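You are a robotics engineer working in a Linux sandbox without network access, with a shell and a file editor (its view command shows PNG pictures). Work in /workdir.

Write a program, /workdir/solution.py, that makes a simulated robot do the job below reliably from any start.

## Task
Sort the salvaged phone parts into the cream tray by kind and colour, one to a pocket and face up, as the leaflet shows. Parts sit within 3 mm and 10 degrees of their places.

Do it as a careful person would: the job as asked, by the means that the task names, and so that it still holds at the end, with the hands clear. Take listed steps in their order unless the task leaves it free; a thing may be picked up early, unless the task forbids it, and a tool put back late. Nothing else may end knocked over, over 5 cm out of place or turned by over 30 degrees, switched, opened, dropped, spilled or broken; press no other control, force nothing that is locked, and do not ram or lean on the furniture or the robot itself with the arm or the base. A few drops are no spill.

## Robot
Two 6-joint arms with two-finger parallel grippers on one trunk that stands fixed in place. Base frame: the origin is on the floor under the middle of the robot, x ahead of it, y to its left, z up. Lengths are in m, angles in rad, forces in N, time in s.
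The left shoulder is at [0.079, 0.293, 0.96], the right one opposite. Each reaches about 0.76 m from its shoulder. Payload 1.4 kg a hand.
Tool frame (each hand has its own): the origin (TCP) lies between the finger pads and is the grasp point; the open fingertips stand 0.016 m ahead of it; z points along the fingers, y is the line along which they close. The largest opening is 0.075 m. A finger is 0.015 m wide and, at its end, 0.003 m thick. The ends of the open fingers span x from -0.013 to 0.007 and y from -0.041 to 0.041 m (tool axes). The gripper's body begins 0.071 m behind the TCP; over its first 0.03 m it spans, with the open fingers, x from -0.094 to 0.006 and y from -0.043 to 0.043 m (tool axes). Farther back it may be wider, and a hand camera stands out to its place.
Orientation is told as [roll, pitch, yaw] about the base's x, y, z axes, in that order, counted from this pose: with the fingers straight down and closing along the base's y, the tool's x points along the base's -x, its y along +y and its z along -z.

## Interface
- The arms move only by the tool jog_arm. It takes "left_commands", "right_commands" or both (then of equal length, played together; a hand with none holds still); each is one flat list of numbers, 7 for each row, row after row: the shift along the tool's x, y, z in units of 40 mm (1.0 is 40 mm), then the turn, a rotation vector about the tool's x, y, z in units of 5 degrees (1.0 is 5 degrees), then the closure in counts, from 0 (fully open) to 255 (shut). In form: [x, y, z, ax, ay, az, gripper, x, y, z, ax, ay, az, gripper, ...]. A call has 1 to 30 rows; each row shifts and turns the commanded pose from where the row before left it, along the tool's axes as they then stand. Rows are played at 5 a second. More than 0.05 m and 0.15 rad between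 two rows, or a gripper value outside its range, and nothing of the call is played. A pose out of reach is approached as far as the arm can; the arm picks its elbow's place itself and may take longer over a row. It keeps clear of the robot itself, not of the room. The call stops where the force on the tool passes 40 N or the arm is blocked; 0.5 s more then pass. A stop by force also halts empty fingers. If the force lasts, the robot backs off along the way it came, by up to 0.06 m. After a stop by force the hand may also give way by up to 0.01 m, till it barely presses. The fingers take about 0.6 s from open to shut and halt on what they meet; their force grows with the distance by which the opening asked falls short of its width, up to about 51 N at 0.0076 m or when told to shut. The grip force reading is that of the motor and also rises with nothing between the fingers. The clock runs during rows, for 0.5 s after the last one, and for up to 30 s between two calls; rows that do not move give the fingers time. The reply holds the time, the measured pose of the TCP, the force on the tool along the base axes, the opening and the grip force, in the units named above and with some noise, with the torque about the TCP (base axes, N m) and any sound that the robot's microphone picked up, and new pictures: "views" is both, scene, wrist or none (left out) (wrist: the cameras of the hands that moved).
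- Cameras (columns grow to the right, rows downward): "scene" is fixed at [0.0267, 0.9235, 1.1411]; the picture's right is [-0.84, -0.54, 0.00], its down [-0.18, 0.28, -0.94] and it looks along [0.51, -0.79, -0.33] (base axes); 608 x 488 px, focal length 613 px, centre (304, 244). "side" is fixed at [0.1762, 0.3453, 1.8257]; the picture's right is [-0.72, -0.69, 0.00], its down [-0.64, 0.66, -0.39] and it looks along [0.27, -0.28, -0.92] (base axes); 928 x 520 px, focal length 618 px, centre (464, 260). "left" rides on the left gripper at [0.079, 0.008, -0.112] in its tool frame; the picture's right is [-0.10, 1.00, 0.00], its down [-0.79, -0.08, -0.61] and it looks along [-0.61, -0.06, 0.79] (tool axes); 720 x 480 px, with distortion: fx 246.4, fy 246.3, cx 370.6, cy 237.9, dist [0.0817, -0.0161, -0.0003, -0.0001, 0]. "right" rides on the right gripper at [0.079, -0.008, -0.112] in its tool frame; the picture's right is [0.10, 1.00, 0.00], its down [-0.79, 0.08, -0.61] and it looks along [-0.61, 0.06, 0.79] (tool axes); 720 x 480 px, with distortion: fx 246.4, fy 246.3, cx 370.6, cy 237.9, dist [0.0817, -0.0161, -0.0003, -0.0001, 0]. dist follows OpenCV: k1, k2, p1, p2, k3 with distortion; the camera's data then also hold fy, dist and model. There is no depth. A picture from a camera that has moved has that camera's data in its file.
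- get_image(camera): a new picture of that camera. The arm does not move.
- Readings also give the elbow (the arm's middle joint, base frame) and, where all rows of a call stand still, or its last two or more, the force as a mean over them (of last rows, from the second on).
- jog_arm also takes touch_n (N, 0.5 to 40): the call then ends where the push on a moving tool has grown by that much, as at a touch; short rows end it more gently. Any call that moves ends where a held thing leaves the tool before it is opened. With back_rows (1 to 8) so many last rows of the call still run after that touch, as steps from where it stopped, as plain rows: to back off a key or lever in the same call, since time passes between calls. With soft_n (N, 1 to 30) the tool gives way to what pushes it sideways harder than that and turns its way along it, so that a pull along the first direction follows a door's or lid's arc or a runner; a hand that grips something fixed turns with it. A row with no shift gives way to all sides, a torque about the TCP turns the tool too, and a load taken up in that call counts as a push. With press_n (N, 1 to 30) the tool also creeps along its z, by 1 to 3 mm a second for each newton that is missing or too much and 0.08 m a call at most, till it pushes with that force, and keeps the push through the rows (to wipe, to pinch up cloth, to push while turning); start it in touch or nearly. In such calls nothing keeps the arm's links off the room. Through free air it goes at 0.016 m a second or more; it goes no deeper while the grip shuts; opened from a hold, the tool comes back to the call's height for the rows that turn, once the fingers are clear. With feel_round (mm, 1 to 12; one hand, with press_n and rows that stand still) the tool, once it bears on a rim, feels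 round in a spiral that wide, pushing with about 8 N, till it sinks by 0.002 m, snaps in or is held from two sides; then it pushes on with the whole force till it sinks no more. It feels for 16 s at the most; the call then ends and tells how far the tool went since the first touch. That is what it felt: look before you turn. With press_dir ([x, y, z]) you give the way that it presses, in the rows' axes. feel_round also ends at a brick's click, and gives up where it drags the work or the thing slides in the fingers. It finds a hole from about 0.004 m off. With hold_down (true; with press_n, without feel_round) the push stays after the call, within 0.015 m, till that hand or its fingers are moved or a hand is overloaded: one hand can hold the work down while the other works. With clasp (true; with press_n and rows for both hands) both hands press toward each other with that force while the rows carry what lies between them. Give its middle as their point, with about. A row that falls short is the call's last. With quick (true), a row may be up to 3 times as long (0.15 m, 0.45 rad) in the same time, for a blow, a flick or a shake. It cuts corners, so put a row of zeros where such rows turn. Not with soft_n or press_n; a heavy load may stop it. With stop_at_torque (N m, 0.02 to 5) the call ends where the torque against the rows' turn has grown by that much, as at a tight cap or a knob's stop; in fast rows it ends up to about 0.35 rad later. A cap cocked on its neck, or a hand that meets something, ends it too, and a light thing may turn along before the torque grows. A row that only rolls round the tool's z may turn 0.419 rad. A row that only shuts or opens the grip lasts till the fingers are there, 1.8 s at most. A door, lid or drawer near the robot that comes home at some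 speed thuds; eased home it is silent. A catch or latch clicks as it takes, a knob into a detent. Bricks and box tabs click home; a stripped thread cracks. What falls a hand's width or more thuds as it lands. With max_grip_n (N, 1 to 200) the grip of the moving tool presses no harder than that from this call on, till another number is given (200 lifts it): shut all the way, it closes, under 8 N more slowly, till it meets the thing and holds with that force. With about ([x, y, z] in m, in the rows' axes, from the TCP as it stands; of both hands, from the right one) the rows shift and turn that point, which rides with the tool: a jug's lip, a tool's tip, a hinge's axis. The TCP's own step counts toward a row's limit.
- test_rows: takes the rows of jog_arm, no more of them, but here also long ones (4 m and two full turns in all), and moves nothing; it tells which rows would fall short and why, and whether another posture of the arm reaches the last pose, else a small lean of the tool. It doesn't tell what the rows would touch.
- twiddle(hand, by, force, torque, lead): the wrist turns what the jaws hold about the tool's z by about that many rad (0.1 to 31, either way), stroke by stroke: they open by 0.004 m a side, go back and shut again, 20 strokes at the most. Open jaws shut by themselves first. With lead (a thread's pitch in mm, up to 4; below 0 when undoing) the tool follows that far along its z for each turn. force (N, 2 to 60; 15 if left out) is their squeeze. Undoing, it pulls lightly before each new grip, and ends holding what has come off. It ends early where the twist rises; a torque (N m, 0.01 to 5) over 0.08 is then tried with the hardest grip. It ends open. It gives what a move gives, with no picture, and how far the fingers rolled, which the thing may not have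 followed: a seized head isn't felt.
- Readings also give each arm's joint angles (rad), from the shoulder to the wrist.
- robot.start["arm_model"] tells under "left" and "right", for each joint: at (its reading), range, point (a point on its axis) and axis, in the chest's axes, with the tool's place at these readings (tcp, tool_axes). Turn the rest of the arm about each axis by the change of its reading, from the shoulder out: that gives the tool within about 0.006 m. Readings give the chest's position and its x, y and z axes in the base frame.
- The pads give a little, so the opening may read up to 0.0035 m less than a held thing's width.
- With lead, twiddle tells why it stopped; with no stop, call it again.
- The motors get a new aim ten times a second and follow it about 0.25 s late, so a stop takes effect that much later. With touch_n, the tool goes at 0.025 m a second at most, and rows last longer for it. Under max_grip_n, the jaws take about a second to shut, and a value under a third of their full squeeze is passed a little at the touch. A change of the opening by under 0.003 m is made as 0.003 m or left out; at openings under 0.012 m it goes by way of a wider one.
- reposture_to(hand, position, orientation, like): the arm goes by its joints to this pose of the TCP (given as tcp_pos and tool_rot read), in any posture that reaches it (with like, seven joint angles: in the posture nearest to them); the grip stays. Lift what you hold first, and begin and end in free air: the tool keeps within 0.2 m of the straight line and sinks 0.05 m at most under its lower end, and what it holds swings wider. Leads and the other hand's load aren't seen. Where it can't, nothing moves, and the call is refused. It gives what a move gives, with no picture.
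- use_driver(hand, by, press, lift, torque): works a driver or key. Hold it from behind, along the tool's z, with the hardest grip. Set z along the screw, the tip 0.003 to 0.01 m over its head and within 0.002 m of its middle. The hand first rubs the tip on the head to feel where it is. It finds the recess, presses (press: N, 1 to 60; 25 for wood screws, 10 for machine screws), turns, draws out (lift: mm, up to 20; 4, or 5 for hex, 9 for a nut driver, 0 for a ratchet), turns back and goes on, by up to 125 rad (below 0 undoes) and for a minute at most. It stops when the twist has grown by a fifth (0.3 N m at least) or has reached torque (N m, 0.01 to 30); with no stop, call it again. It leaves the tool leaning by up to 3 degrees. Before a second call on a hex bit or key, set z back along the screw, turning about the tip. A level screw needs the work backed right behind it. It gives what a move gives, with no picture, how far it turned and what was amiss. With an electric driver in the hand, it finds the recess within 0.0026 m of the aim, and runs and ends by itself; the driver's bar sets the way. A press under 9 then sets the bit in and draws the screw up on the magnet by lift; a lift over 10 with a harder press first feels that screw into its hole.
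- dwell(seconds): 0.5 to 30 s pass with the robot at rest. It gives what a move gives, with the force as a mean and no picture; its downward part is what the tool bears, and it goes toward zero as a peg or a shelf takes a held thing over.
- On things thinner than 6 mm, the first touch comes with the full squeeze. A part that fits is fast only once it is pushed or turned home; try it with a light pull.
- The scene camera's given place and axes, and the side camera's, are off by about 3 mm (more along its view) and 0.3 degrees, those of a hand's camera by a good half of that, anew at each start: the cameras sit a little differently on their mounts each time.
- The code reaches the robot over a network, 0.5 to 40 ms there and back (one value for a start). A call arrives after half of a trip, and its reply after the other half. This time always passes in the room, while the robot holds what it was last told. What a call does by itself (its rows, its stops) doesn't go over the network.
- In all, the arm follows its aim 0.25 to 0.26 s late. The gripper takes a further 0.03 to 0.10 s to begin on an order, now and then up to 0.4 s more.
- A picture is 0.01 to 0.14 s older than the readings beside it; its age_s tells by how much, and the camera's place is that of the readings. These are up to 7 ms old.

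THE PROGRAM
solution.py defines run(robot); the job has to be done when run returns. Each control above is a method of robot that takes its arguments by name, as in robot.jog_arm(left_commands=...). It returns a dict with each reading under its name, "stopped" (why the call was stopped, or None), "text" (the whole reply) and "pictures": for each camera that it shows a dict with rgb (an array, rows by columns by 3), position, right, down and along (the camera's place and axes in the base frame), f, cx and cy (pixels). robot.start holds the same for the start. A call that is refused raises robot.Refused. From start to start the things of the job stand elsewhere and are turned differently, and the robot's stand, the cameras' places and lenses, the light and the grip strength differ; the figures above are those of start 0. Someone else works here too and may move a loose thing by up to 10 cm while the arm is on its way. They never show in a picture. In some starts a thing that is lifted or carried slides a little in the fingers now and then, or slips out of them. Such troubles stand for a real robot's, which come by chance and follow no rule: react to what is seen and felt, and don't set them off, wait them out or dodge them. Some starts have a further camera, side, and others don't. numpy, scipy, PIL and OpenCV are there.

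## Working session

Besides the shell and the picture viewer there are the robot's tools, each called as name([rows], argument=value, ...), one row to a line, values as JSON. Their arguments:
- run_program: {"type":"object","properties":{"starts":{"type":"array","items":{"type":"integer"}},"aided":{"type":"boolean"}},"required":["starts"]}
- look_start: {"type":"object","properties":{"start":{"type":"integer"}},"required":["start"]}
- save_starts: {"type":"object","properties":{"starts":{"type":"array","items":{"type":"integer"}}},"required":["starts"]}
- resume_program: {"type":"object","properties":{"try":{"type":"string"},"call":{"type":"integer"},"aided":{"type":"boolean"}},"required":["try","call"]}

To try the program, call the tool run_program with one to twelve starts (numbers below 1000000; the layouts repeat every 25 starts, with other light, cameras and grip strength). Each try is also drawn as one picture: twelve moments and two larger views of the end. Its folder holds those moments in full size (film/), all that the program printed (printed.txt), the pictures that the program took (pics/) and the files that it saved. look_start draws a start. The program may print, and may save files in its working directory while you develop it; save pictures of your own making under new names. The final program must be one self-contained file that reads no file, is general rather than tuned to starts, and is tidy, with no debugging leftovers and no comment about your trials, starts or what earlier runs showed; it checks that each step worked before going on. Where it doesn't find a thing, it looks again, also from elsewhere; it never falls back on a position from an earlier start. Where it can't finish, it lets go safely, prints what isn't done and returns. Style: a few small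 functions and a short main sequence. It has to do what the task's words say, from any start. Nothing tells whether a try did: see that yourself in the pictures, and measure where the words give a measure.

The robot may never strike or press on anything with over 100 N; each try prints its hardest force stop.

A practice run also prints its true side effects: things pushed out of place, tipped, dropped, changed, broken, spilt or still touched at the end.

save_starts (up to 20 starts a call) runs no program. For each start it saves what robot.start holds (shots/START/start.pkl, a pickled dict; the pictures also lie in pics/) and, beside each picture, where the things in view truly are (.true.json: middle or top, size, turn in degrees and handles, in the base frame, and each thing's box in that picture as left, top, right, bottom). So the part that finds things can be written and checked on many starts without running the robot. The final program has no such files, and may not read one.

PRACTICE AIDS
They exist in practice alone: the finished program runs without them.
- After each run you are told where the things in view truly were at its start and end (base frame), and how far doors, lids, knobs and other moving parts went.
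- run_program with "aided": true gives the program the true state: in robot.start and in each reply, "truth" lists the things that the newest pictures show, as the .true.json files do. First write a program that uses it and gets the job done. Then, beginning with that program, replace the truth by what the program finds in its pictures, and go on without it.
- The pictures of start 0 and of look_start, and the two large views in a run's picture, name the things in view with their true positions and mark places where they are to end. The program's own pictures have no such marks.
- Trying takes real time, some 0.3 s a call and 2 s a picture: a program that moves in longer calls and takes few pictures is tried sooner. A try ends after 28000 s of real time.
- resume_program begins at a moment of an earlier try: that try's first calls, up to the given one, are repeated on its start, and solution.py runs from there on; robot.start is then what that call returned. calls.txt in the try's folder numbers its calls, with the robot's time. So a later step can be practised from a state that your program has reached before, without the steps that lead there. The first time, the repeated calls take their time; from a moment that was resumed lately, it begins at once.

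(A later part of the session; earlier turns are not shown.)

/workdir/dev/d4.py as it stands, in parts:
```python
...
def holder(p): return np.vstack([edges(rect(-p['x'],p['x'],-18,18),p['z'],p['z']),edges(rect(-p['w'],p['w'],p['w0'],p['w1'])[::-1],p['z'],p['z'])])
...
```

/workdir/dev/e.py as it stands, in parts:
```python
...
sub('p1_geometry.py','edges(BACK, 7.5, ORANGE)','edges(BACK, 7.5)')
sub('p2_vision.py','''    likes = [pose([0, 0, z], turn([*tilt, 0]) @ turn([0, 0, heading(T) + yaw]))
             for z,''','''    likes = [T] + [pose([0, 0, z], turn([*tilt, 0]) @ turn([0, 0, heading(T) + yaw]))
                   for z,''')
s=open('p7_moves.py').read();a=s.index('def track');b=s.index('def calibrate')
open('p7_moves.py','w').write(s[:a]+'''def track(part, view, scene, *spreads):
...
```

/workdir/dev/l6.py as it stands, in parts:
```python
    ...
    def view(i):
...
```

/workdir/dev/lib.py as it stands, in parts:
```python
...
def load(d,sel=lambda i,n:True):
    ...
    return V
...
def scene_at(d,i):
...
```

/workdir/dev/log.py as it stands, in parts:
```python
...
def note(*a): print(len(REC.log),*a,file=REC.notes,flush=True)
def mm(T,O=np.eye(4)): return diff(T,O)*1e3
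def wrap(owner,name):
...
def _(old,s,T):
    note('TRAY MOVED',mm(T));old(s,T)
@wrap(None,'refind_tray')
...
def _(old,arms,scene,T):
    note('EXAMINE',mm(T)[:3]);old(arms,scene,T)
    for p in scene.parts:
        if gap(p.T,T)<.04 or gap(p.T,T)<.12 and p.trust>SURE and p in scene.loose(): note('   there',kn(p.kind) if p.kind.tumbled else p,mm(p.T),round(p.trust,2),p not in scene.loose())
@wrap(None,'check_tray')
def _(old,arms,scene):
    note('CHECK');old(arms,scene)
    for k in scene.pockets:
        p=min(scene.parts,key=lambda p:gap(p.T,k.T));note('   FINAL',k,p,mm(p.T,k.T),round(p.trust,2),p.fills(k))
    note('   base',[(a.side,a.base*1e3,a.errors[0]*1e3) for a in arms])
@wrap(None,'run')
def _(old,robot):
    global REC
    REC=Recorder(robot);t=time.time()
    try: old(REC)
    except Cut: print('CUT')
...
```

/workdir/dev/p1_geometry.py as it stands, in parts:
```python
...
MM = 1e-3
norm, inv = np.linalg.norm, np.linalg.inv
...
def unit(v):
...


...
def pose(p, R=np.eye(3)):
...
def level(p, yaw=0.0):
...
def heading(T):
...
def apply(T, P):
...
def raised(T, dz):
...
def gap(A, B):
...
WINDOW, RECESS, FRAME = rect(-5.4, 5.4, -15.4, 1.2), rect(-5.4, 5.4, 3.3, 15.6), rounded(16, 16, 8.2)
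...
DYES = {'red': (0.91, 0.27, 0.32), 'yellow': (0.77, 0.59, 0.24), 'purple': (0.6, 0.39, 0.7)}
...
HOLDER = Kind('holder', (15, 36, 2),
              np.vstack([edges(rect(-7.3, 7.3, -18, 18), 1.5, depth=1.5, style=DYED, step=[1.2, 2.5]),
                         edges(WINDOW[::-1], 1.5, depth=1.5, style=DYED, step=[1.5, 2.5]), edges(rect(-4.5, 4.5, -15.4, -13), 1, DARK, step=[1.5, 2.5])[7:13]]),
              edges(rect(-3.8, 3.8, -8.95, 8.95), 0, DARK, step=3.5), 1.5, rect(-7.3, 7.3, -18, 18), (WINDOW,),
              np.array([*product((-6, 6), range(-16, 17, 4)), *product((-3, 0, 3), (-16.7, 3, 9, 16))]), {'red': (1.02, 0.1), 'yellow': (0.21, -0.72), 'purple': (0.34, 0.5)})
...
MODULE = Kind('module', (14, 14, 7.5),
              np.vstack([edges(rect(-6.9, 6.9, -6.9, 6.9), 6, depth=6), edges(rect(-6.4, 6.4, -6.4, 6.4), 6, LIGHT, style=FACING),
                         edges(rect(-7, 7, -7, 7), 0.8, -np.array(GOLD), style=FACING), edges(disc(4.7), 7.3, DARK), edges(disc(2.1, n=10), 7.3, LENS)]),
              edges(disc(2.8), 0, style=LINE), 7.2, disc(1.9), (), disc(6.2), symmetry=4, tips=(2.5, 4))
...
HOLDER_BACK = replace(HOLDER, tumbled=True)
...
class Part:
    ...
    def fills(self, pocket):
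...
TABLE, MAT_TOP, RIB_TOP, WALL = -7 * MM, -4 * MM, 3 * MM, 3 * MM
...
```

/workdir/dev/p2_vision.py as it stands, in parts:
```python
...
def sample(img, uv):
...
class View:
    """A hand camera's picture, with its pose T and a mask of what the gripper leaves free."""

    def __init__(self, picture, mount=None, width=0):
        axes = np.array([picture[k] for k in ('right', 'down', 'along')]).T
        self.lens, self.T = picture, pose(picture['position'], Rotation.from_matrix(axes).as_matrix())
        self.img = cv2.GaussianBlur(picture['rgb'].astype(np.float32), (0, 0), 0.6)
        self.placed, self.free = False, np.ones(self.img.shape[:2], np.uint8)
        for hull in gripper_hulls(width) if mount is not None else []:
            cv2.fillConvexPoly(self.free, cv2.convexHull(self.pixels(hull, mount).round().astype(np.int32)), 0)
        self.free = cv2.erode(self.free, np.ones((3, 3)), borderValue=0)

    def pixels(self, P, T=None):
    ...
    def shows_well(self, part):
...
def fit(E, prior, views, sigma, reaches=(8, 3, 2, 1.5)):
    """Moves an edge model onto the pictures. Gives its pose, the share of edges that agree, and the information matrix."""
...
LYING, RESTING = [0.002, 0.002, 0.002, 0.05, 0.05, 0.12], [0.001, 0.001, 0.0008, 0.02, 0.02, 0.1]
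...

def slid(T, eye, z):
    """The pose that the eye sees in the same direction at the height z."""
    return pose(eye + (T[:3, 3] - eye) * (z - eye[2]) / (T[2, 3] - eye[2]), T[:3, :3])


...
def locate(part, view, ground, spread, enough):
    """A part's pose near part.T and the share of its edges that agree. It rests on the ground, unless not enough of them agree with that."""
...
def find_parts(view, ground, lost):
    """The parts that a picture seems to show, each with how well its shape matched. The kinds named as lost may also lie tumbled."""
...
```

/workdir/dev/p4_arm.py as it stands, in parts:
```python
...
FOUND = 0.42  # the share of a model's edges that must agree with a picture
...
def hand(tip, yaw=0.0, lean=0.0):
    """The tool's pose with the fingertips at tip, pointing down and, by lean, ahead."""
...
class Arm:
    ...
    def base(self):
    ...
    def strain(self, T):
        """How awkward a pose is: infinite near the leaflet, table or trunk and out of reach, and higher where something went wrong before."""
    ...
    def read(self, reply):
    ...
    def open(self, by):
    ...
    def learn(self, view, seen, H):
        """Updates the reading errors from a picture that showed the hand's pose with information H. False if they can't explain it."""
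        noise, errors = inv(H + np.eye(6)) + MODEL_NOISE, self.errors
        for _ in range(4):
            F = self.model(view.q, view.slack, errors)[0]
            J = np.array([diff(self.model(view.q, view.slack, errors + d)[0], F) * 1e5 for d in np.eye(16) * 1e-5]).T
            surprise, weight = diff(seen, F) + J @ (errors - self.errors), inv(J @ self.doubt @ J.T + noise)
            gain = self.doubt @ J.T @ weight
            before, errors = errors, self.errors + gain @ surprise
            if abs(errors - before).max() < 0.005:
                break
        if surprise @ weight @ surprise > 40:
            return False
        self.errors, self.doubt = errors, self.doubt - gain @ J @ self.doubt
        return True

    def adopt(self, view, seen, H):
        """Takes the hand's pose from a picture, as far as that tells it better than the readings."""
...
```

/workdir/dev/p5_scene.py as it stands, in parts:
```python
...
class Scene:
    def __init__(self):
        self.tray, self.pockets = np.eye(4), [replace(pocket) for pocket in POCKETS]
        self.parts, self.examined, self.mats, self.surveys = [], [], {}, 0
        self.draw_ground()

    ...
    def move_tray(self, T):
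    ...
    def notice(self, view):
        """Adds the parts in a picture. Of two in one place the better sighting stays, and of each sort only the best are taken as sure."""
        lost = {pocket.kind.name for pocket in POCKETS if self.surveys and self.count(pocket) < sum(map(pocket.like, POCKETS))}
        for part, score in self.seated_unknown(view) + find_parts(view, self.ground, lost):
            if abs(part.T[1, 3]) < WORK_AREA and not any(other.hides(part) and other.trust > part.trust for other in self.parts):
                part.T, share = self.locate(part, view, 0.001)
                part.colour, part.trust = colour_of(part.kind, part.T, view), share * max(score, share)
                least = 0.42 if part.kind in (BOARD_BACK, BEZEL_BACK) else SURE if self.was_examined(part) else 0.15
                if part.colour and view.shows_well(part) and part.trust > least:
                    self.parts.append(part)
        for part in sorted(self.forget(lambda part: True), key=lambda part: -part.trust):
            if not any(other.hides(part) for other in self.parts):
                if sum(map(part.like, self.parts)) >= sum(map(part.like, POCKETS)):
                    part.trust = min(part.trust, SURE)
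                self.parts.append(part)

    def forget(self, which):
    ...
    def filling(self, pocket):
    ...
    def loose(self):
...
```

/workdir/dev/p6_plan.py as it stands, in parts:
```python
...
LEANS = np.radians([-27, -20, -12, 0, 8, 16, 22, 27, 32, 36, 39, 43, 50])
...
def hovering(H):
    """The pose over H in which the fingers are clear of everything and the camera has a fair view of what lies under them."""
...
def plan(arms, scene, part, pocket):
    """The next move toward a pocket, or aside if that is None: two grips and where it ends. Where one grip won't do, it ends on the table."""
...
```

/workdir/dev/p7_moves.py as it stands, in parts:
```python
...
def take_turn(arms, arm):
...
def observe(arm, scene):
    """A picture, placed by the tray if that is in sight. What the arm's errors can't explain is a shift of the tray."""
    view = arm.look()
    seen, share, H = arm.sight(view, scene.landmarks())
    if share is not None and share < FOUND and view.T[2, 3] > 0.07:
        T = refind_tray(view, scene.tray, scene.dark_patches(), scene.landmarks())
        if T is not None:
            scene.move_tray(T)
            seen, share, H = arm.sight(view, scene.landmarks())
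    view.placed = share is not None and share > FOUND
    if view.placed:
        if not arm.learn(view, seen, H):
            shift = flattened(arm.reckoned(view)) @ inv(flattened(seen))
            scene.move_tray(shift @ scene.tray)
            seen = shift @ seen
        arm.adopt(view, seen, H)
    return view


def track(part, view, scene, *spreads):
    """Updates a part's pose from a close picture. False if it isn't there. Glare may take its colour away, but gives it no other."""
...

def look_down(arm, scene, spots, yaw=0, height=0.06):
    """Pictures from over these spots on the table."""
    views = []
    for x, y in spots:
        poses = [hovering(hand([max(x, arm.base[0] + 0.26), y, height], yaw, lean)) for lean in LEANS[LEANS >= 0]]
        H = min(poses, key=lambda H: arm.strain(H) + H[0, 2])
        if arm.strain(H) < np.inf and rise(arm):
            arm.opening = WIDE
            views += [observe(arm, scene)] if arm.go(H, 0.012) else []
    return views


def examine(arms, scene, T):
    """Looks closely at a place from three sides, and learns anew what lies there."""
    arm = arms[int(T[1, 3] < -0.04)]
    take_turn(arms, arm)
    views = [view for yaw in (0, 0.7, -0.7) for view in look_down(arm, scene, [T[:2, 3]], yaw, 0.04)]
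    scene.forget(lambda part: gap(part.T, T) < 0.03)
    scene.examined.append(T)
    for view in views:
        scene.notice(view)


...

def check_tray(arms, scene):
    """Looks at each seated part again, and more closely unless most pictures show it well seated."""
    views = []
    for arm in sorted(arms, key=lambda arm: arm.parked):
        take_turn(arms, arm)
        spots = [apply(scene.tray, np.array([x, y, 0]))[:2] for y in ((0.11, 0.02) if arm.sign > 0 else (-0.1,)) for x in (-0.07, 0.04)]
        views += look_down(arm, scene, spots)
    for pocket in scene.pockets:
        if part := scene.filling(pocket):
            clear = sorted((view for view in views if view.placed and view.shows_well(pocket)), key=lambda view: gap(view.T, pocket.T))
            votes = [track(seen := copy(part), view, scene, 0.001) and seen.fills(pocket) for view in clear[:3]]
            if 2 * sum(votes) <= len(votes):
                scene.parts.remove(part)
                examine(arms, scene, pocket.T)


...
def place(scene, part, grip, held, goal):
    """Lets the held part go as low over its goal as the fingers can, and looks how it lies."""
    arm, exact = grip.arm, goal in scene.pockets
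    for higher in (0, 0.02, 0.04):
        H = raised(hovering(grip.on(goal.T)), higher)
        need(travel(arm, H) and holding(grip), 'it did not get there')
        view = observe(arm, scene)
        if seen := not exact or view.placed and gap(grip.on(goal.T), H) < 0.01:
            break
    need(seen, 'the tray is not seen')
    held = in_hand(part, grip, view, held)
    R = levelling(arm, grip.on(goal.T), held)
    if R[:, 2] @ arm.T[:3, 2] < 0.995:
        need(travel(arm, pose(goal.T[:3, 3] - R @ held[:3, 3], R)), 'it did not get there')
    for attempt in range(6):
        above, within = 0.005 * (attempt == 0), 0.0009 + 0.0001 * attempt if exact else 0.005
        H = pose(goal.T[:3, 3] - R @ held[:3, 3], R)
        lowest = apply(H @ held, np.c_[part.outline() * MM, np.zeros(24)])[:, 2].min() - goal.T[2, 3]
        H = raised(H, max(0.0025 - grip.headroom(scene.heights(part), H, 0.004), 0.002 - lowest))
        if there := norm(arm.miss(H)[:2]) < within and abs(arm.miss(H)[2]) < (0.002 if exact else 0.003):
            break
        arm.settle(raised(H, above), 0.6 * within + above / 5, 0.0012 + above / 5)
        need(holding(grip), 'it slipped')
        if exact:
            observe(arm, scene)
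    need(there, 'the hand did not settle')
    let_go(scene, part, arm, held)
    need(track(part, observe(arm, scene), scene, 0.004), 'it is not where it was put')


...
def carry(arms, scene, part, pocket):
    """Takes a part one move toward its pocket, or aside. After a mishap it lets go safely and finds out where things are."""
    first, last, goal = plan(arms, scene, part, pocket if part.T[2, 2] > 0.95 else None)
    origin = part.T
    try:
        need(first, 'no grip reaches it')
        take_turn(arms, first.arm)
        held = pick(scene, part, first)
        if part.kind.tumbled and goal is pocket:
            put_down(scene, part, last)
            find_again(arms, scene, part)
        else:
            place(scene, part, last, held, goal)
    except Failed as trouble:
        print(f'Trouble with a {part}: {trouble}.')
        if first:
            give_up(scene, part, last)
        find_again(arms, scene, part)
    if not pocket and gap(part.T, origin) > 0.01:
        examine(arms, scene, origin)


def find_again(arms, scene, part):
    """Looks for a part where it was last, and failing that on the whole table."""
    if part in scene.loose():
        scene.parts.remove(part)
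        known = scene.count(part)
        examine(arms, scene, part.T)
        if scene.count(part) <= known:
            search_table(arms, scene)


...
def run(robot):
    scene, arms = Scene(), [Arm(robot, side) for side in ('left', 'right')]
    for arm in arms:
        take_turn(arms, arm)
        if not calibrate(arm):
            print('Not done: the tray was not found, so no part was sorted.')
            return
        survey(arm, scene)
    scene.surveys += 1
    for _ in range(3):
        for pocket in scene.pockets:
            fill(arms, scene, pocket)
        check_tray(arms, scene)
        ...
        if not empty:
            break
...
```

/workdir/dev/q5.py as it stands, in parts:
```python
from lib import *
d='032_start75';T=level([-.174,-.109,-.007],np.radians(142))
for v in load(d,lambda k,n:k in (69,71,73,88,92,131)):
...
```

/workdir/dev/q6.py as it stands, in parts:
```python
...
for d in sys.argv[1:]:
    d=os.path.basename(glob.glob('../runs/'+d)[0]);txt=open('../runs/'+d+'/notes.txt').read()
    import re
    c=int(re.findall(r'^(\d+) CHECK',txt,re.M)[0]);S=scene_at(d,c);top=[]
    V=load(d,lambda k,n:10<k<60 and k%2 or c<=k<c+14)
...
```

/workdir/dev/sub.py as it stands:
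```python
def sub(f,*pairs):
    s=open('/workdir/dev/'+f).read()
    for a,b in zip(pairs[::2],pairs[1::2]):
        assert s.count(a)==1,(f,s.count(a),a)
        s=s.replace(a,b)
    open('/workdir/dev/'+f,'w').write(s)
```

```bash
cd /workdir/dev; sed -i 's/least = 0.42 if part.kind in/least = 0.45 if part.kind in/' p5_scene.py; cat > q7.py <<'EOF'
from lib import *
D=sum((pickle.load(open(f,'rb')) for f in ('a.pkl','b.pkl','c.pkl')),[])
xs,ys=np.arange(-9,9.1,.25),np.arange(0,20.1,.25)
def stat(p,side,mode):
    q=np.log(p[(ys>=5)&(ys<=14)].mean(0)+8)[::side]
    k=np.where((xs>=3.5)&(xs<=5.25))[0]
    if mode==0: return (q[k-8]-q[k]).max()
    if mode==1: return (np.minimum(q[k-8],np.maximum(q[k+6],q[k+9]))-q[k]).max()
    if mode==2: return (np.minimum(q[k-8],np.maximum(q[k+6],q[k+9]))-q[k])[:,2].max()
    if mode==3: return (np.minimum(q[k-8],np.maximum(q[k+6],q[k+9]))-q[k]).mean(1).max()
for mode in range(4):
  print('mode',mode)
  for col in DYES:
    up,near,dn=[],[],[]
    for e in D:
        u=unit(e[5])
        if e[3]!=col or norm(e[5])>.2 or abs(u[0])<.45: continue
        p=e[6].astype(np.float32);s=-1 if u[0]>0 else 1
        if e[0]=='031_start78' and e[3]=='purple' and e[1]>434 and e[4][1,3]<-.1: dn.append(round(float(stat(p,s,mode)),3));continue
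        up.append(stat(p,s,mode));near.append(stat(p,-s,mode))
    print('  ',col,len(up),'far',np.percentile(up,[0,2,10,50]).round(3).tolist(),'near',np.percentile(near,[50,90,98,100]).round(3).tolist(),dn)
EOF
python q7.py
```

```text
mode 0
   red 199 far [0.157, 0.176, 0.257, 0.496] near [0.025, 0.054, 0.072, 0.185] []
   yellow 175 far [0.023, 0.035, 0.149, 0.396] near [0.017, 0.037, 0.06, 0.171] []
   purple 173 far [0.059, 0.124, 0.229, 0.381] near [0.014, 0.031, 0.049, 0.128] [0.065, 0.06]
mode 1
   red 199 far [0.157, 0.176, 0.257, 0.496] near [0.02, 0.049, 0.062, 0.078] []
   yellow 175 far [0.023, 0.035, 0.149, 0.396] near [0.01, 0.03, 0.045, 0.075] []
   purple 173 far [0.059, 0.124, 0.229, 0.381] near [0.008, 0.025, 0.034, 0.066] [0.065, 0.06]
mode 2
   red 199 far [0.14, 0.167, 0.246, 0.447] near [0.013, 0.039, 0.053, 0.077] []
   yellow 175 far [0.023, 0.035, 0.149, 0.396] near [0.01, 0.03, 0.044, 0.06] []
   purple 173 far [0.019, 0.075, 0.127, 0.229] near [-0.003, 0.009, 0.014, 0.037] [0.065, 0.06]
mode 3
   red 199 far [0.108, 0.131, 0.195, 0.356] near [0.009, 0.034, 0.045, 0.061] []
   yellow 175 far [-0.018, -0.009, 0.071, 0.227] near [-0.001, 0.015, 0.026, 0.06] []
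   purple 173 far [0.034, 0.102, 0.175, 0.295] near [0.0, 0.014, 0.022, 0.049] [0.03, 0.027]
```

```bash
cd /workdir/dev; cat > ed.py <<'EOF'
from sub import sub
sub('p2_vision.py',
"def slid(T, eye, z):",
'''def shows_recess(view, holder):
    """Whether a picture shows a wall of the recess that tells a holder's face from its back."""
    T, dips = fit(holder.edges, holder.T, [view], LYING)[0], []
    for a, b in zip(RECESS, np.roll(RECESS, -1, 0)):
        P = np.linspace(a, b, 14)[2:-2] + np.arange(-1.5, 4, 0.25)[:, None, None] * unit(b - a)[::-1] * [-1, 1]
        across = np.log(sample(view.img, view.pixels(apply(T, np.insert(P, 2, HOLDER.face, 2) * MM))).mean(1).clip(0) + 8)
        dips.append((np.minimum(across[:8], across[14:]) - across[6:14]).max())
    return max(dips) > 0.1


def slid(T, eye, z):''')
EOF
python ed.py; cat > q8.py <<'EOF'
from lib import *
import re
src=open('p2_vision.py').read();src=src[src.index('def shows_recess'):src.index('def slid')].replace('max(dips) > 0.1','np.round(dips,2).astype(float).round(2).tolist()');exec(src)
def show(d,i0,i1,p,n=3):
    S=scene_at(d,i0);V=load(d,lambda k,n:i0<=k<i1)[:n];S.parts=[];S.pockets=[]
    for v in V:
        for part,score in find_parts(v,S.ground,set()):
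            if part.kind is HOLDER and gap(part.T,pose(p))<.04:
                part.T,share=S.locate(part,v,.001)
                if share>.45: print(d[-11:],v.i,part,round(share,2),unit(apply(inv(part.T),v.T[:3,3])).round(2).tolist(),round(norm((part.T-v.T)[:3,3]),2),shows_recess(v,part),flush=True);break
if len(sys.argv)<2:
    show('032_start75',87,95,[-.154,-.046,0]);show('032_start82',92,100,[-.152,-.186,0])
for d in sorted(glob.glob('../runs/'+sys.argv[1])) if len(sys.argv)>1 else []:
    d=os.path.basename(d);L=open('../runs/'+d+'/notes.txt').read().split('\n')
    for k,l in enumerate(L):
        if 'EXAMINE' in l:
            th=[m for m in L[k+1:k+8] if 'there' in m and 'holder' in m]
            p=np.array(l.split('[')[1].split(']')[0].split(),float)*MM
            if th and norm(np.array(th[0].split('[')[1].split()[:2],float)*MM-p[:2])<.03 and float(th[0].split()[-2])>.3: show(d,int(l.split()[0]),int(th[0].split()[0]),p)
EOF
(python q8.py > o1.txt; python q8.py '02[5-9]*' >> o1.txt) & python q8.py '03[01]*' > o2.txt; wait; cat o1.txt o2.txt
```

```text
032_start75 88 red holder 0.91 [-0.49, -0.32, 0.81] 0.19 [-0.0, 0.04, -0.0, 0.01]
032_start75 90 red holder 0.93 [-0.18, -0.54, 0.82] 0.18 [0.03, 0.02, 0.03, 0.03]
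032_start75 92 red holder 0.95 [-0.39, 0.04, 0.92] 0.19 [0.03, 0.07, 0.01, 0.04]
032_start82 93 red holder 0.95 [-0.19, -0.37, 0.91] 0.2 [0.02, 0.06, 0.02, -0.01]
032_start82 95 red holder 0.95 [0.09, -0.39, 0.92] 0.2 [0.03, 0.06, 0.06, 0.04]
032_start82 97 red holder 0.96 [-0.4, -0.19, 0.9] 0.2 [0.04, 0.09, 0.03, 0.01]
026_start60 491 yellow holder 0.84 [-0.38, -0.02, 0.92] 0.17 [0.03, 0.03, 0.02, 0.01]
026_start60 493 yellow holder 0.78 [-0.18, -0.27, 0.95] 0.17 [0.0, 0.04, 0.07, 0.02]
026_start60 495 yellow holder 0.79 [-0.34, 0.23, 0.91] 0.18 [0.06, 0.04, 0.02, -0.04]
026_start60 739 yellow holder 0.65 [-0.66, -0.13, 0.74] 0.18 [0.02, 0.68, 0.13, -0.0]
026_start60 741 yellow holder 0.71 [-0.48, -0.47, 0.74] 0.18 [-0.0, 0.54, 0.66, -0.01]
026_start60 743 yellow holder 0.58 [-0.56, 0.29, 0.78] 0.17 [0.3, 0.49, 0.04, 0.03]
026_start60 814 yellow holder 0.71 [-0.51, -0.07, 0.86] 0.18 [0.0, 0.23, 0.06, 0.03]
026_start60 816 yellow holder 0.71 [-0.43, -0.42, 0.8] 0.18 [-0.01, 0.39, 0.57, -0.0]
026_start60 818 red holder 0.64 [-0.63, 0.26, 0.74] 0.2 [0.27, 0.55, 0.04, -0.01]
026_start60 869 purple holder 0.76 [-0.5, -0.14, 0.86] 0.18 [0.01, 0.44, 0.1, -0.02]
026_start60 871 purple holder 0.75 [-0.35, -0.42, 0.84] 0.19 [-0.01, 0.2, 0.36, 0.0]
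026_start60 873 purple holder 0.68 [-0.35, 0.13, 0.93] 0.18 [0.02, 0.12, 0.05, 0.02]
026_start60 1001 yellow holder 0.72 [-0.52, -0.06, 0.85] 0.18 [-0.01, 0.33, 0.03, 0.04]
026_start60 1003 yellow holder 0.67 [-0.45, -0.41, 0.79] 0.19 [-0.01, 0.34, 0.51, 0.0]
026_start60 1005 yellow holder 0.63 [-0.43, 0.24, 0.87] 0.18 [0.11, 0.12, 0.05, 0.01]
026_start62 375 red holder 0.93 [-0.03, -0.41, 0.91] 0.19 [0.02, 0.06, 0.33, 0.02]
026_start62 377 red holder 0.96 [0.2, -0.34, 0.92] 0.19 [0.01, 0.02, 0.28, 0.12]
026_start62 379 red holder 0.94 [-0.25, -0.3, 0.92] 0.19 [-0.01, 0.14, 0.16, -0.03]
027_start64 509 yellow holder 0.83 [0.41, 0.18, 0.89] 0.19 [0.06, 0.03, 0.03, 0.06]
027_start64 511 yellow holder 0.76 [0.27, 0.38, 0.89] 0.19 [0.32, 0.0, 0.03, 0.12]
027_start64 513 yellow holder 0.82 [0.39, -0.09, 0.92] 0.18 [0.01, 0.01, 0.07, 0.09]
027_start64 538 yellow holder 0.74 [0.67, 0.12, 0.73] 0.17 [0.03, -0.0, 0.05, 0.37]
027_start64 540 yellow holder 0.75 [0.25, 0.33, 0.91] 0.18 [0.08, 0.01, 0.02, 0.1]
027_start64 542 yellow holder 0.81 [0.36, -0.19, 0.91] 0.18 [0.02, -0.01, 0.18, 0.07]
027_start64 617 purple holder 0.66 [-0.85, 0.07, 0.53] 0.17 [0.01, 0.74, 0.01, -0.0]
027_start64 619 purple holder 0.74 [-0.54, -0.41, 0.73] 0.16 [0.01, 0.49, 0.42, -0.0]
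027_start64 621 purple holder 0.46 [0.78, -0.52, 0.34] 0.17 [-0.08, 0.12, 0.06, 0.33]
027_start64 697 purple holder 0.84 [-0.0, 0.35, 0.94] 0.18 [0.05, 0.02, 0.0, 0.03]
027_start64 699 purple holder 0.85 [-0.24, 0.31, 0.92] 0.19 [0.07, 0.07, 0.01, 0.0]
027_start64 701 purple holder 0.83 [0.27, 0.32, 0.91] 0.18 [0.05, 0.01, -0.01, 0.11]
029_start60 68 yellow holder 0.83 [-0.37, -0.01, 0.93] 0.17 [0.03, 0.1, 0.03, 0.01]
029_start60 70 yellow holder 0.76 [-0.22, -0.25, 0.94] 0.17 [0.02, 0.02, 0.04, 0.03]
029_start60 72 yellow holder 0.78 [-0.34, 0.24, 0.91] 0.18 [0.01, 0.05, 0.01, 0.0]
030_start79 296 red holder 0.9 [-0.34, 0.07, 0.94] 0.18 [0.02, 0.18, 0.04, 0.03]
030_start79 298 red holder 0.87 [-0.24, -0.2, 0.95] 0.18 [0.0, 0.06, 0.03, 0.04]
030_start79 300 red holder 0.83 [-0.28, 0.3, 0.91] 0.19 [0.07, 0.2, 0.0, -0.01]
030_start85 467 yellow holder 0.84 [-0.35, -0.02, 0.93] 0.18 [0.06, 0.09, 0.01, 0.03]
030_start85 469 yellow holder 0.75 [-0.2, -0.24, 0.95] 0.17 [0.04, 0.09, 0.11, 0.02]
030_start85 471 yellow holder 0.83 [-0.34, 0.25, 0.91] 0.18 [0.06, 0.13, 0.0, -0.01]
030_start89 356 yellow holder 0.89 [0.41, 0.14, 0.9] 0.19 [0.06, 0.01, 0.01, 0.12]
030_start89 358 yellow holder 0.76 [0.28, 0.37, 0.89] 0.19 [0.13, 0.01, 0.01, 0.05]
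030_start89 360 yellow holder 0.77 [0.39, -0.11, 0.92] 0.18 [0.03, 0.0, 0.05, 0.12]
030_start95 604 purple holder 0.71 [0.74, 0.2, 0.64] 0.16 [0.07, 0.02, -0.0, 0.62]
030_start95 606 purple holder 0.62 [0.45, 0.65, 0.61] 0.16 [0.66, 0.03, 0.01, 0.52]
030_start95 608 purple holder 0.68 [0.74, -0.35, 0.58] 0.17 [0.03, 0.01, 0.33, 0.56]
030_start97 484 purple holder 0.63 [0.77, 0.23, 0.6] 0.16 [0.06, 0.01, 0.01, 0.4]
030_start97 486 purple holder 0.47 [0.48, 0.67, 0.57] 0.17 [0.41, 0.01, -0.01, 0.3]
030_start97 488 purple holder 0.61 [0.72, -0.36, 0.59] 0.16 [0.01, 0.01, 0.29, 0.43]
031_start83 341 red holder 0.84 [-0.89, -0.13, 0.44] 0.16 [-0.0, 0.17, 0.06, 0.0]
031_start83 343 red holder 0.83 [-0.55, -0.43, 0.72] 0.18 [0.02, 0.19, 0.17, 0.01]
031_start83 345 red holder 0.84 [-0.52, 0.15, 0.84] 0.18 [0.03, 0.15, 0.01, 0.02]
```

```bash
cd /workdir/dev; cat > ed.py <<'EOF'
from sub import sub
sub('p2_vision.py',"    return max(dips) > 0.1\n","    return max(dips) > 0.12\n",
"        self.placed, self.free = False, np.ones(self.img.shape[:2], np.uint8)\n","        self.tray, self.free = None, np.ones(self.img.shape[:2], np.uint8)\n",
'''    """A hand camera's picture, with its pose T and a mask of what the gripper leaves free."""''',
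'''    """A hand camera's picture, with its pose T, the tray's pose if T was taken from that, and a mask of what the gripper leaves free."""''')
sub('p5_scene.py',
"        self.parts, self.examined, self.mats, self.surveys = [], [], {}, 0\n",
"        self.parts, self.dropped, self.examined, self.mats, self.surveys = [], [], [], {}, 0\n")
sub('p7_moves.py',
"""    view.placed = share is not None and share > FOUND
    if view.placed:
""","""    if share is not None and share > FOUND:
""",
"        arm.adopt(view, seen, H)\n","        arm.adopt(view, seen, H)\n        view.tray = scene.tray\n",
'''def look_down(arm, scene, spots, yaw=0, height=0.06):
    """Pictures from over these spots on the table."""
    views = []
    for x, y in spots:
        poses = [hovering(hand([max(x, arm.base[0] + 0.26), y, height], yaw, lean)) for lean in LEANS[LEANS >= 0]]
        H = min(poses, key=lambda H: arm.strain(H) + H[0, 2])
''','''def look_down(arm, scene, spots, yaw=0, height=0.06, slant=0):
    """Pictures from over these spots on the table, with the hand leaning by about slant."""
    views = []
    for x, y in spots:
        poses = [hovering(hand([max(x, arm.base[0] + 0.26), y, height], yaw, lean)) for lean in LEANS[LEANS >= 0]]
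        H = min(poses, key=lambda H: arm.strain(H) + (1 + 4 * slant) * abs(norm(H[:2, 2]) - slant))
''',
'''def examine(arms, scene, T):
    """Looks closely at a place from three sides, and learns anew what lies there."""
    arm = arms[int(T[1, 3] < -0.04)]
    take_turn(arms, arm)
    views = [view for yaw in (0, 0.7, -0.7) for view in look_down(arm, scene, [T[:2, 3]], yaw, 0.04)]
    scene.forget(lambda part: gap(part.T, T) < 0.03)
    scene.examined.append(T)
    for view in views:
        scene.notice(view)
''','''def look_around(arms, scene, T, yaws, slant=0):
    """Close pictures of a place from several sides, taken as they are asked for."""
    arm = arms[int(T[1, 3] < -0.04)]
    take_turn(arms, arm)
    for yaw in yaws:
        yield from look_down(arm, scene, [T[:2, 3]], yaw, 0.04 - 0.02 * slant, slant)


def examine(arms, scene, T):
    """Learns anew what lies at a place, and gives the pictures."""
    views = list(look_around(arms, scene, T, (0, 0.7, -0.7)))
    scene.forget(lambda part: gap(part.T, T) < 0.03)
    scene.examined.append(T)
    for view in views:
        scene.notice(view)
    return views


def check_face(arms, scene, part):
    """A holder that may have been dropped lies face down unless a slanting picture shows its recess."""
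    if part.kind is HOLDER and any(map(part.like, scene.dropped)):
        if not any(shows_recess(view, part) for view in look_around(arms, scene, part.T, (0, 0.8, -0.8, 1.5, -1.5), 0.55)):
            part.kind, part.trust = HOLDER_BACK, 1
''',
'''def check_tray(arms, scene):
    """Looks at each seated part again, and more closely unless most pictures show it well seated."""
''','''def votes(scene, pocket, views):
    """How many more of the three nearest pictures of a pocket show its part well seated than don't."""
    clear = sorted((view for view in views if view.tray is scene.tray and view.shows_well(pocket)), key=lambda view: gap(view.T, pocket.T))
    return sum(1 if track(seen := replace(pocket), view, scene, 0.001) and seen.fills(pocket) else -1 for view in clear[:3])


def check_tray(arms, scene):
    """Looks at the seated parts again, closely if in doubt. One that most pictures don't show well seated is taken to lie on a wall."""
''',
"""    for pocket in scene.pockets:
        if part := scene.filling(pocket):
            clear = sorted((view for view in views if view.placed and view.shows_well(pocket)), key=lambda view: gap(view.T, pocket.T))
            votes = [track(seen := copy(part), view, scene, 0.001) and seen.fills(pocket) for view in clear[:3]]
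            if 2 * sum(votes) <= len(votes):
                scene.parts.remove(part)
                examine(arms, scene, pocket.T)
""","""    for pocket, lead in [(pocket, votes(scene, pocket, views)) for pocket in scene.pockets if scene.filling(pocket)]:
        if lead <= 0:
            scene.parts.remove(scene.filling(pocket))
            lead += votes(scene, pocket, examine(arms, scene, pocket.T))
        if part := scene.filling(pocket):
            check_face(arms, scene, part)
            if lead <= 0:
                part.T, part.trust = raised(part.T, WALL), 1
""",
"not exact or view.placed and gap","not exact or view.tray is not None and gap",
"""    first, last, goal = plan(arms, scene, part, pocket if part.T[2, 2] > 0.95 else None)
""","""    check_face(arms, scene, part)
    first, last, goal = plan(arms, scene, part, pocket if part.T[2, 2] > 0.95 else None)
""",
"""    if part in scene.loose():
        scene.parts.remove(part)
""","""    if part in scene.loose():
        scene.parts.remove(part)
        scene.dropped.append(part)
""",
"    for _ in range(3):\n        for pocket in scene.pockets:","    for _ in range(4):\n        for pocket in scene.pockets:")
sub('log.py',"    note('EXAMINE',mm(T)[:3]);old(arms,scene,T)\n","    note('EXAMINE',mm(T)[:3]);V=old(arms,scene,T)\n",
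"p not in scene.loose())\n@wrap(None,'check_tray')","""p not in scene.loose())
    return V
_dips=__import__('inspect').getsource(shows_recess) if False else None
@wrap(None,'shows_recess')
def _(old,v,h):
    o=old(v,h);note('   RECESS',h,o,unit(apply(inv(h.T),v.T[:3,3]))*100,'view',v.i);return o
@wrap(None,'votes')
def _(old,scene,k,V):
    o=old(scene,k,V)
    if o<3: note('   votes',k,o)
    return o
@wrap(None,'check_tray')""".replace("_dips=__import__('inspect').getsource(shows_recess) if False else None\n",""))
EOF
python ed.py; grep -n "placed\b" p*.py | grep -v "placed(" ; cat > q9.py <<'EOF'
from lib import *
import re
# verdicts with twist, for modules and others
def verdicts(d,c,n,sel):
    txt=open('../runs/'+d+'/notes.txt').read()
    V=[v for v in load(d,lambda i,_:c<=i<=c+n) if v.share and v.share>FOUND];S=scene_at(d,c)
    tm=[l for l in txt.split('\n') if 'TRAY MOVED' in l and int(l.split()[0])<=c+16]
    if tm: a=np.array(tm[-1].split('[')[1].split(']')[0].split(),float)*MM;S.move_tray(level(a[:3],a[5]))
    for k in S.pockets:
        if sel(k):
            r=[]
            for v in sorted((v for v in V if v.shows_well(k)),key=lambda v:gap(v.T,k.T))[:3]:
                p=replace(k);ok=track(p,v,S,0.001);tw=(heading(inv(k.T)@p.T)+np.pi/4)%(np.pi/2)-np.pi/4
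                r.append(('?' if not ok else '+' if p.fills(k) else '-')+'%d %.1f t%.2f s%.2f'%(v.i,gap(p.T,k.T)*1e3,tw,p.trust/.8))
            print(d[-7:],k,(k.T[:2,3]*1e3).round().tolist(),r,flush=True)
if sys.argv[1]=='bad':
    sel=lambda k:gap(k.T,pose([-.0685,.0973,0]))<.01
    verdicts('031_start84',668,13,sel);verdicts('031_start84',682,8,sel)
else:
  for d in sorted(glob.glob('../runs/'+sys.argv[1])):
    d=os.path.basename(d);cs=re.findall(r'^(\d+) CHECK',open('../runs/'+d+'/notes.txt').read(),re.M)
    verdicts(d,int(cs[-1]),14,lambda k:k.kind is MODULE)
EOF
./nt.sh 031_start84 640 700 | grep -v FINAL | head -60; python q9.py bad
```

```text
p7_moves.py:31:    """A picture, placed by the tray if that is in sight. What the arm's errors can't explain is a shift of the tray."""
647 there module [-67.1 135.7 -0.4 -0.1 -7.3 -4.6] 0.53 True
647 there module [-72.9 98.5 1.5 -2.4 245.4 -20.1] 0.62 False
647 base [('left', array([-470.1, -56.6, -726. ]), np.float64(-2.7462871994633082)), ('right', array([-486.4, -65.1, -723.9]), np.float64(2.1106683695
647 PLAN module [-72.9 98.5 1.5 -2.4 245.4 -20.1] 0.62 ('left', 16, 0, 3) to [-68.5 97.3 0. ] s 1.7
649 locate module black share 0.55 moved [3.9 -0.8 -1.6 5.3] z -0.1 tilt 0.1 | loc 0.54 [-0.3 -1.1 0.4] view 648
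652 locate module black share 0.52 moved [0.4 -0.1 -0.2 -21.7] z -0.3 tilt 0.1 | loc 0.46 [-0.3 -0.5 -0.1] view 651
656 shut 13.3 tip [-71. 97. 3.6]
659 obs 0.56 [-0.1 -0.5 1.1]
659 in hand [0.5 -0.4 0.5 1.7 11. -3.6] 0.52 wide [1.2 -0.6 37.4] 0.54 view 658
661 obs 0.52 [0.2 -0.7 0.1]
664 obs 0.5 [-0.4 -0.5 -0.3]
664 RELEASE module [-0.5 0.3 2.5 -2.9 15.3 -1577.4] tip z 7.0
667 obs 0.55 [-0.2 -0.3 -0. ]
667 locate module black share 0.56 moved [0.6 -0.3 -0.1 3.3] z -0.1 tilt 0.2 | loc 0.55 [-0.2 -0.3 -0. ] view 666
667 LIES module [0.2 0. -0.1 2.2 3.9 -1574.1] seated
667 CHECK
680 locate board blue share 0.73 moved [-0.5 0. 0.5 4.1] z -0.2 tilt 0.5 | loc 0.62 [-0.4 -0.2 1.6] view 670
680 locate board blue share 0.71 moved [-0.8 -0.3 0.7 -0.5] z -0.0 tilt 0.4 | loc 0.62 [-0.7 -0. 0.7] view 674
680 locate board blue share 0.49 moved [-0.6 -0.7 0.6 -2. ] z -0.0 tilt 0.5 | loc 0.61 [-0.8 0.2 1.4] view 679
680 locate board blue share 0.75 moved [-0.3 -0.1 0.3 -9.4] z -0.5 tilt 0.2 | loc 0.62 [-0.4 -0.2 1.6] view 670
680 locate board blue share 0.69 moved [-0.1 0.2 0.1 -3.2] z -0.8 tilt 0.4 | loc 0.62 [-0.7 -0. 0.7] view 674
680 locate board blue share 0.65 moved [-0.6 -0.2 0.9 -36.7] z 0.0 tilt 0.3 | loc 0.54 [-1.1 -0.7 0.3] view 668
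680 locate board green share 0.68 moved [-0.1 -0.2 0.1 6.6] z -0.5 tilt 0.3 | loc 0.62 [-0.7 -0. 0.7] view 674
680 locate board green share 0.7 moved [-0.6 0. 0.5 12. ] z -0.2 tilt 1.0 | loc 0.62 [-0.4 -0.2 1.6] view 670
680 locate board green share 0.64 moved [-0.6 -0.3 0.7 6.9] z -0.0 tilt 0.3 | loc 0.61 [-0.8 0.2 1.4] view 679
680 locate board green share 0.74 moved [0.6 -0.2 -0.6 -4.1] z -0.8 tilt 0.3 | loc 0.62 [-0.7 -0. 0.7] view 674
680 locate board green share 0.81 moved [-0. 0.1 0.1 -4.4] z -0.1 tilt 0.4 | loc 0.62 [-0.4 -0.2 1.6] view 670
680 locate board green share 0.64 moved [0.4 0.1 -0.4 -6.4] z -0.6 tilt 0.4 | loc 0.61 [-0.8 0.2 1.4] view 679
680 locate board black share 0.65 moved [-0.2 -0.1 0. 11.1] z -0.3 tilt 0.9 | loc 0.61 [-0.8 0.2 1.4] view 679
680 locate board black share 0.69 moved [-0.5 -0.3 0.3 4.6] z -0.1 tilt 0.8 | loc 0.62 [-0.7 -0. 0.7] view 674
680 locate board black share 0.57 moved [-0.2 0.1 0.3 -18.3] z -0.1 tilt 0.8 | loc 0.55 [-0.6 0.8 0.9] view 677
680 locate board black share 0.75 moved [0.7 -0. -0.7 5.1] z -0.7 tilt 0.9 | loc 0.61 [-0.8 0.2 1.4] view 679
680 locate board black share 0.77 moved [0.3 -0.3 -0.4 8.4] z -0.5 tilt 0.6 | loc 0.62 [-0.7 -0. 0.7] view 674
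680 locate board black share 0.67 moved [0.1 0.1 -0.1 9.6] z -0.2 tilt 0.6 | loc 0.55 [-0.6 0.8 0.9] view 677
680 locate holder red share 0.74 moved [0.2 0.1 -0.3 2. ] z 0.1 tilt 0.6 | loc 0.61 [-0.8 0.2 1.4] view 679
680 locate holder red share 0.66 moved [0.1 -0.2 -0.1 -5.1] z 0.3 tilt 1.2 | loc 0.62 [-0.7 -0. 0.7] view 674
680 locate holder red share 0.72 moved [0.3 -0. -0.3 5.4] z 0.1 tilt 0.7 | loc 0.55 [-0.6 0.8 0.9] view 677
680 locate holder red share 0.74 moved [-0.1 0. 0.2 0.1] z 0.6 tilt 0.9 | loc 0.61 [-0.8 0.2 1.4] view 679
680 locate holder red share 0.74 moved [0.7 -0.1 -0.8 -2. ] z -0.3 tilt 0.3 | loc 0.55 [-0.6 0.8 0.9] view 677
680 locate holder red share 0.63 moved [-0.2 0.5 0.4 8.3] z 0.8 tilt 0.4 | loc 0.62 [-0.7 -0. 0.7] view 674
680 locate holder yellow share 0.6 moved [0.1 0. -0.2 5.5] z 0.5 tilt 0.7 | loc 0.55 [-0.6 0.8 0.9] view 677
680 locate holder yellow share 0.62 moved [-0.3 -0.2 0.3 -3.4] z 1.1 tilt 1.9 | loc 0.58 [0.3 -0.2 -0.1] view 672
680 locate holder yellow share 0.56 moved [0.5 -2. -0.8 42.8] z -0.1 tilt 0.9 | loc 0.54 [-1.1 -0.7 0.3] view 668
680 locate holder yellow share 0.62 moved [0.3 -0.2 -0.3 13.1] z 0.3 tilt 0.7 | loc 0.55 [-0.6 0.8 0.9] view 677
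680 locate holder yellow share 0.69 moved [0.3 -0.4 -0.1 -4.1] z 0.5 tilt 0.7 | loc 0.58 [0.3 -0.2 -0.1] view 672
680 locate holder yellow share 0.62 moved [-3.1 7.7 2.8 -13.9] z 3.3 tilt 0.7 | loc 0.54 [-1.1 -0.7 0.3] view 668
680 locate holder purple share 0.71 moved [1.1 0.4 -1. -10. ] z 0.1 tilt 0.1 | loc 0.55 [-0.6 0.8 0.9] view 677
680 locate holder purple share 0.74 moved [1.1 -0.2 -0.8 -16.1] z 0.3 tilt 0.2 | loc 0.58 [0.3 -0.2 -0.1] view 672
680 locate holder purple share 0.68 moved [1.3 -1.7 -1.2 3.1] z -0.1 tilt 0.9 | loc 0.54 [-1.1 -0.7 0.3] view 668
680 locate holder purple share 0.74 moved [-0.1 0.1 0. 5. ] z 0.2 tilt 0.5 | loc 0.55 [-0.6 0.8 0.9] view 677
680 locate holder purple share 0.69 moved [-0.1 -0.2 -0. 8. ] z 0.1 tilt 0.3 | loc 0.58 [0.3 -0.2 -0.1] view 672
680 locate bezel black share 0.61 moved [-0.2 0.4 0.7 14.2] z 0.4 tilt 0.7 | loc 0.62 [-0.4 -0.2 1.6] view 670
680 locate bezel black share 0.52 moved [-0.1 -0.1 0.1 -10.7] z -0.1 tilt 0.6 | loc 0.58 [0.3 -0.2 -0.1] view 672
680 locate bezel black share 0.63 moved [-0.4 0. 0. 5.8] z -0.2 tilt 0.9 | loc 0.54 [-1.1 -0.7 0.3] view 668
680 locate bezel black share 0.68 moved [-0.4 0.3 0.6 -10.9] z -0.1 tilt 0.8 | loc 0.62 [-0.7 -0. 0.7] view 674
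680 locate bezel black share 0.52 moved [-0.3 -0.1 0.5 0.3] z -0.2 tilt 0.5 | loc 0.61 [-0.8 0.2 1.4] view 679
680 locate bezel black share 0.5 moved [-0.6 0. 0.5 -4.9] z -0.3 tilt 0.6 | loc 0.58 [0.3 -0.2 -0.1] view 672
680 locate bezel black share 0.72 moved [-0.2 0. -0.1 4.2] z -0.0 tilt 0.7 | loc 0.58 [0.3 -0.2 -0.1] view 672
680 locate bezel black share 0.74 moved [-0.4 0.1 -0.2 -20.4] z -0.2 tilt 1.0 | loc 0.54 [-1.1 -0.7 0.3] view 668
680 locate bezel black share 0.68 moved [-0.5 -0.1 -0.1 7.3] z -0.0 tilt 0.7 | loc 0.55 [-0.6 0.8 0.9] view 677
start84 module [-69.0, 97.0] ['-672 3.2 t-0.02 s0.80', '-668 2.8 t0.04 s0.66', '-677 3.0 t-0.01 s0.66']
start84 module [-69.0, 97.0] ['-687 3.0 t0.02 s0.70', '-685 3.2 t0.02 s0.85', '-683 3.0 t-0.08 s0.58']
```

```bash
cd /workdir/dev; python q9.py '030*' > o1.txt & python q9.py '031*' > o2.txt; wait; cat o1.txt o2.txt | sed "s/'//g"
```

```text
start76 module [-16.0, 134.0] [+795 1.2 t0.01 s0.66, +793 1.1 t0.04 s0.80, +797 0.9 t-0.00 s0.75]
start76 module [-16.0, 96.0] [+795 1.1 t-0.01 s0.61, +793 0.8 t-0.01 s0.74, +797 1.1 t0.01 s0.59]
start76 module [-68.0, 134.0] [+793 0.9 t-0.02 s0.82, +797 0.7 t-0.01 s0.62]
start76 module [-68.0, 96.0] [+793 0.7 t0.00 s0.64, +797 0.9 t-0.04 s0.76, +803 1.2 t0.01 s0.69]
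start79 module [-27.0, 147.0] [+662 0.1 t0.00 s0.64, +660 0.4 t0.00 s0.67, +666 0.1 t-0.02 s0.60]
start79 module [-31.0, 109.0] [+662 0.5 t0.01 s0.62, -666 2.3 t0.03 s0.67, +660 0.3 t0.01 s0.73]
start79 module [-77.0, 153.0] [+660 1.1 t-0.01 s0.72, +664 1.0 t0.01 s0.71, +669 0.7 t0.05 s0.68]
start79 module [-82.0, 115.0] [+660 0.8 t-0.03 s0.80, +664 0.9 t0.01 s0.74, +669 1.1 t-0.01 s0.75]
start85 module [-17.0, 136.0] [+814 1.2 t0.01 s0.64, +812 1.1 t0.02 s0.76, +816 1.2 t-0.00 s0.70]
start85 module [-17.0, 97.0] [+814 0.6 t0.01 s0.53, +812 0.5 t0.02 s0.78, +816 0.9 t0.01 s0.63]
start85 module [-69.0, 136.0] [+812 0.4 t0.03 s0.61, +816 0.6 t0.02 s0.55]
start85 module [-69.0, 97.0] [+812 1.6 t0.00 s0.67, +816 1.3 t0.00 s0.77, +807 0.9 t-0.02 s0.60]
start89 module [-14.0, 134.0] [+729 0.9 t-0.04 s0.59, +727 1.2 t0.10 s0.67, +731 0.8 t-0.08 s0.50]
start89 module [-14.0, 96.0] [+729 0.7 t-0.01 s0.54, +727 0.3 t-0.06 s0.60, +731 0.3 t-0.05 s0.53]
start89 module [-65.0, 134.0] [+727 0.9 t0.07 s0.63, +731 0.8 t-0.01 s0.72, +737 1.2 t-0.03 s0.62]
start89 module [-65.0, 96.0] [+727 0.4 t0.03 s0.52, +731 0.5 t-0.01 s0.69, +737 0.8 t0.05 s0.61]
start95 module [-17.0, 136.0] [+877 1.1 t-0.00 s0.69, +875 0.8 t0.04 s0.71, +879 0.7 t-0.01 s0.69]
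start95 module [-17.0, 97.0] [+877 0.9 t0.01 s0.68, +875 0.6 t-0.05 s0.76, +879 0.8 t-0.00 s0.70]
start95 module [-69.0, 136.0] [+875 0.8 t0.01 s0.75, +879 0.7 t0.01 s0.70, +870 1.0 t0.01 s0.55]
start95 module [-69.0, 97.0] [-875 3.3 t-0.13 s0.77, +879 1.2 t0.02 s0.73, +870 0.7 t0.03 s0.62]
start97 module [-17.0, 136.0] [+730 0.8 t-0.03 s0.61, +728 0.9 t0.04 s0.70, +732 0.7 t-0.00 s0.57]
start97 module [-17.0, 97.0] [+730 0.9 t0.01 s0.62, +728 1.1 t0.02 s0.75, +732 1.0 t0.00 s0.63]
start97 module [-69.0, 136.0] [+728 0.5 t-0.00 s0.76, +732 0.4 t0.02 s0.63, +723 1.2 t0.06 s0.61]
start97 module [-69.0, 97.0] [+728 0.9 t-0.00 s0.67, +732 0.9 t0.01 s0.68, +723 0.4 t0.04 s0.68]
start75 module [-17.0, 136.0] [+651 1.3 t0.01 s0.70, +649 1.6 t0.04 s0.66, +653 1.0 t0.01 s0.55]
start75 module [-17.0, 97.0] [-651 2.2 t-0.04 s0.73, +649 0.6 t-0.08 s0.60, +659 0.3 t-0.02 s0.69]
start75 module [-69.0, 136.0] [+649 0.1 t0.02 s0.70, +653 0.3 t-0.00 s0.70]
start75 module [-69.0, 97.0] [+649 0.9 t0.02 s0.69, +653 1.0 t0.01 s0.74, +659 0.7 t0.01 s0.73]
start77 module [-17.0, 136.0] [+760 1.0 t0.01 s0.75, +758 0.9 t0.12 s0.67, +762 0.4 t0.10 s0.62]
start77 module [-17.0, 98.0] [+760 0.6 t0.01 s0.73, +758 0.5 t0.02 s0.75, +767 1.0 t-0.03 s0.74]
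start77 module [-69.0, 136.0] [+758 1.2 t0.00 s0.71, +762 1.2 t-0.02 s0.64, +767 1.4 t0.01 s0.67]
start77 module [-69.0, 98.0] [+758 1.7 t0.01 s0.84, +762 1.5 t0.01 s0.90, +767 1.9 t-0.00 s0.75]
start78 module [-17.0, 136.0] [+825 1.1 t0.01 s0.77, +829 1.0 t0.01 s0.69]
start78 module [-17.0, 97.0] [+827 0.4 t0.10 s0.57, +825 0.5 t0.04 s0.76]
start78 module [-69.0, 136.0] [+825 1.4 t-0.01 s0.85, +829 1.6 t0.01 s0.82]
start78 module [-69.0, 97.0] [+825 0.9 t-0.04 s0.58, +829 1.0 t-0.02 s0.77]
start80 module [-17.0, 136.0] [-720 3.0 t-0.05 s0.63, +718 1.1 t0.05 s0.78, +722 0.9 t-0.01 s0.83]
start80 module [-17.0, 97.0] [+720 0.4 t-0.01 s0.67, +718 0.3 t-0.06 s0.73, +727 0.7 t0.01 s0.77]
start80 module [-69.0, 136.0] [+718 1.4 t-0.01 s0.77, +722 1.3 t0.00 s0.76, +727 1.4 t-0.01 s0.65]
start80 module [-69.0, 97.0] [+718 1.3 t-0.02 s0.82, +722 1.4 t-0.02 s0.89, +727 1.6 t-0.02 s0.73]
start81 module [-18.0, 135.0] [+701 0.3 t0.01 s0.62, +699 0.3 t0.06 s0.72, +703 0.4 t0.02 s0.66]
start81 module [-18.0, 97.0] [+701 0.4 t-0.01 s0.69, +699 0.3 t0.02 s0.71, +709 0.8 t0.04 s0.73]
start81 module [-69.0, 135.0] [+699 1.4 t0.02 s0.78, +703 1.4 t0.00 s0.76, +709 1.0 t0.00 s0.58]
start81 module [-69.0, 97.0] [+699 1.3 t0.00 s0.83, +703 1.3 t0.01 s0.86, +709 1.5 t0.04 s0.70]
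start82 module [-17.0, 136.0] [+670 0.4 t-0.01 s0.75, +668 0.3 t0.05 s0.79, +672 0.4 t-0.01 s0.68]
start82 module [-17.0, 97.0] [+670 0.7 t0.00 s0.74, +674 0.3 t-0.00 s0.70, +668 0.5 t-0.06 s0.75]
start82 module [-69.0, 136.0] [+668 1.1 t0.02 s0.78, +672 1.1 t0.00 s0.69, +677 1.1 t-0.02 s0.68]
start82 module [-69.0, 97.0] [+668 0.1 t-0.05 s0.64, +672 0.0 t-0.03 s0.68, +677 0.5 t-0.09 s0.64]
start83 module [-17.0, 136.0] [+707 0.7 t-0.02 s0.58, +705 0.5 t0.02 s0.82, +709 0.1 t-0.01 s0.72]
start83 module [-17.0, 97.0] [+707 0.8 t0.03 s0.68, +705 0.5 t0.07 s0.63, +709 0.7 t0.01 s0.75]
start83 module [-69.0, 136.0] [-705 3.3 t0.09 s0.65, +709 1.3 t0.01 s0.59, +715 1.8 t0.04 s0.58]
start83 module [-69.0, 97.0] [+705 0.7 t-0.02 s0.64, +709 0.8 t-0.03 s0.65, +715 0.5 t0.00 s0.48]
start84 module [-17.0, 136.0] [+670 0.4 t0.02 s0.66, +672 0.4 t-0.00 s0.73, +668 0.2 t0.04 s0.53]
start84 module [-17.0, 97.0] [+670 0.8 t0.02 s0.61, +672 0.5 t-0.01 s0.74, +668 1.2 t0.02 s0.63]
start84 module [-69.0, 136.0] [+668 1.0 t-0.03 s0.57, +672 1.4 t0.01 s0.65, +677 1.5 t-0.02 s0.60]
start84 module [-69.0, 97.0] [-672 3.2 t-0.02 s0.80, -668 2.8 t0.04 s0.66, -677 3.0 t-0.01 s0.66]
```

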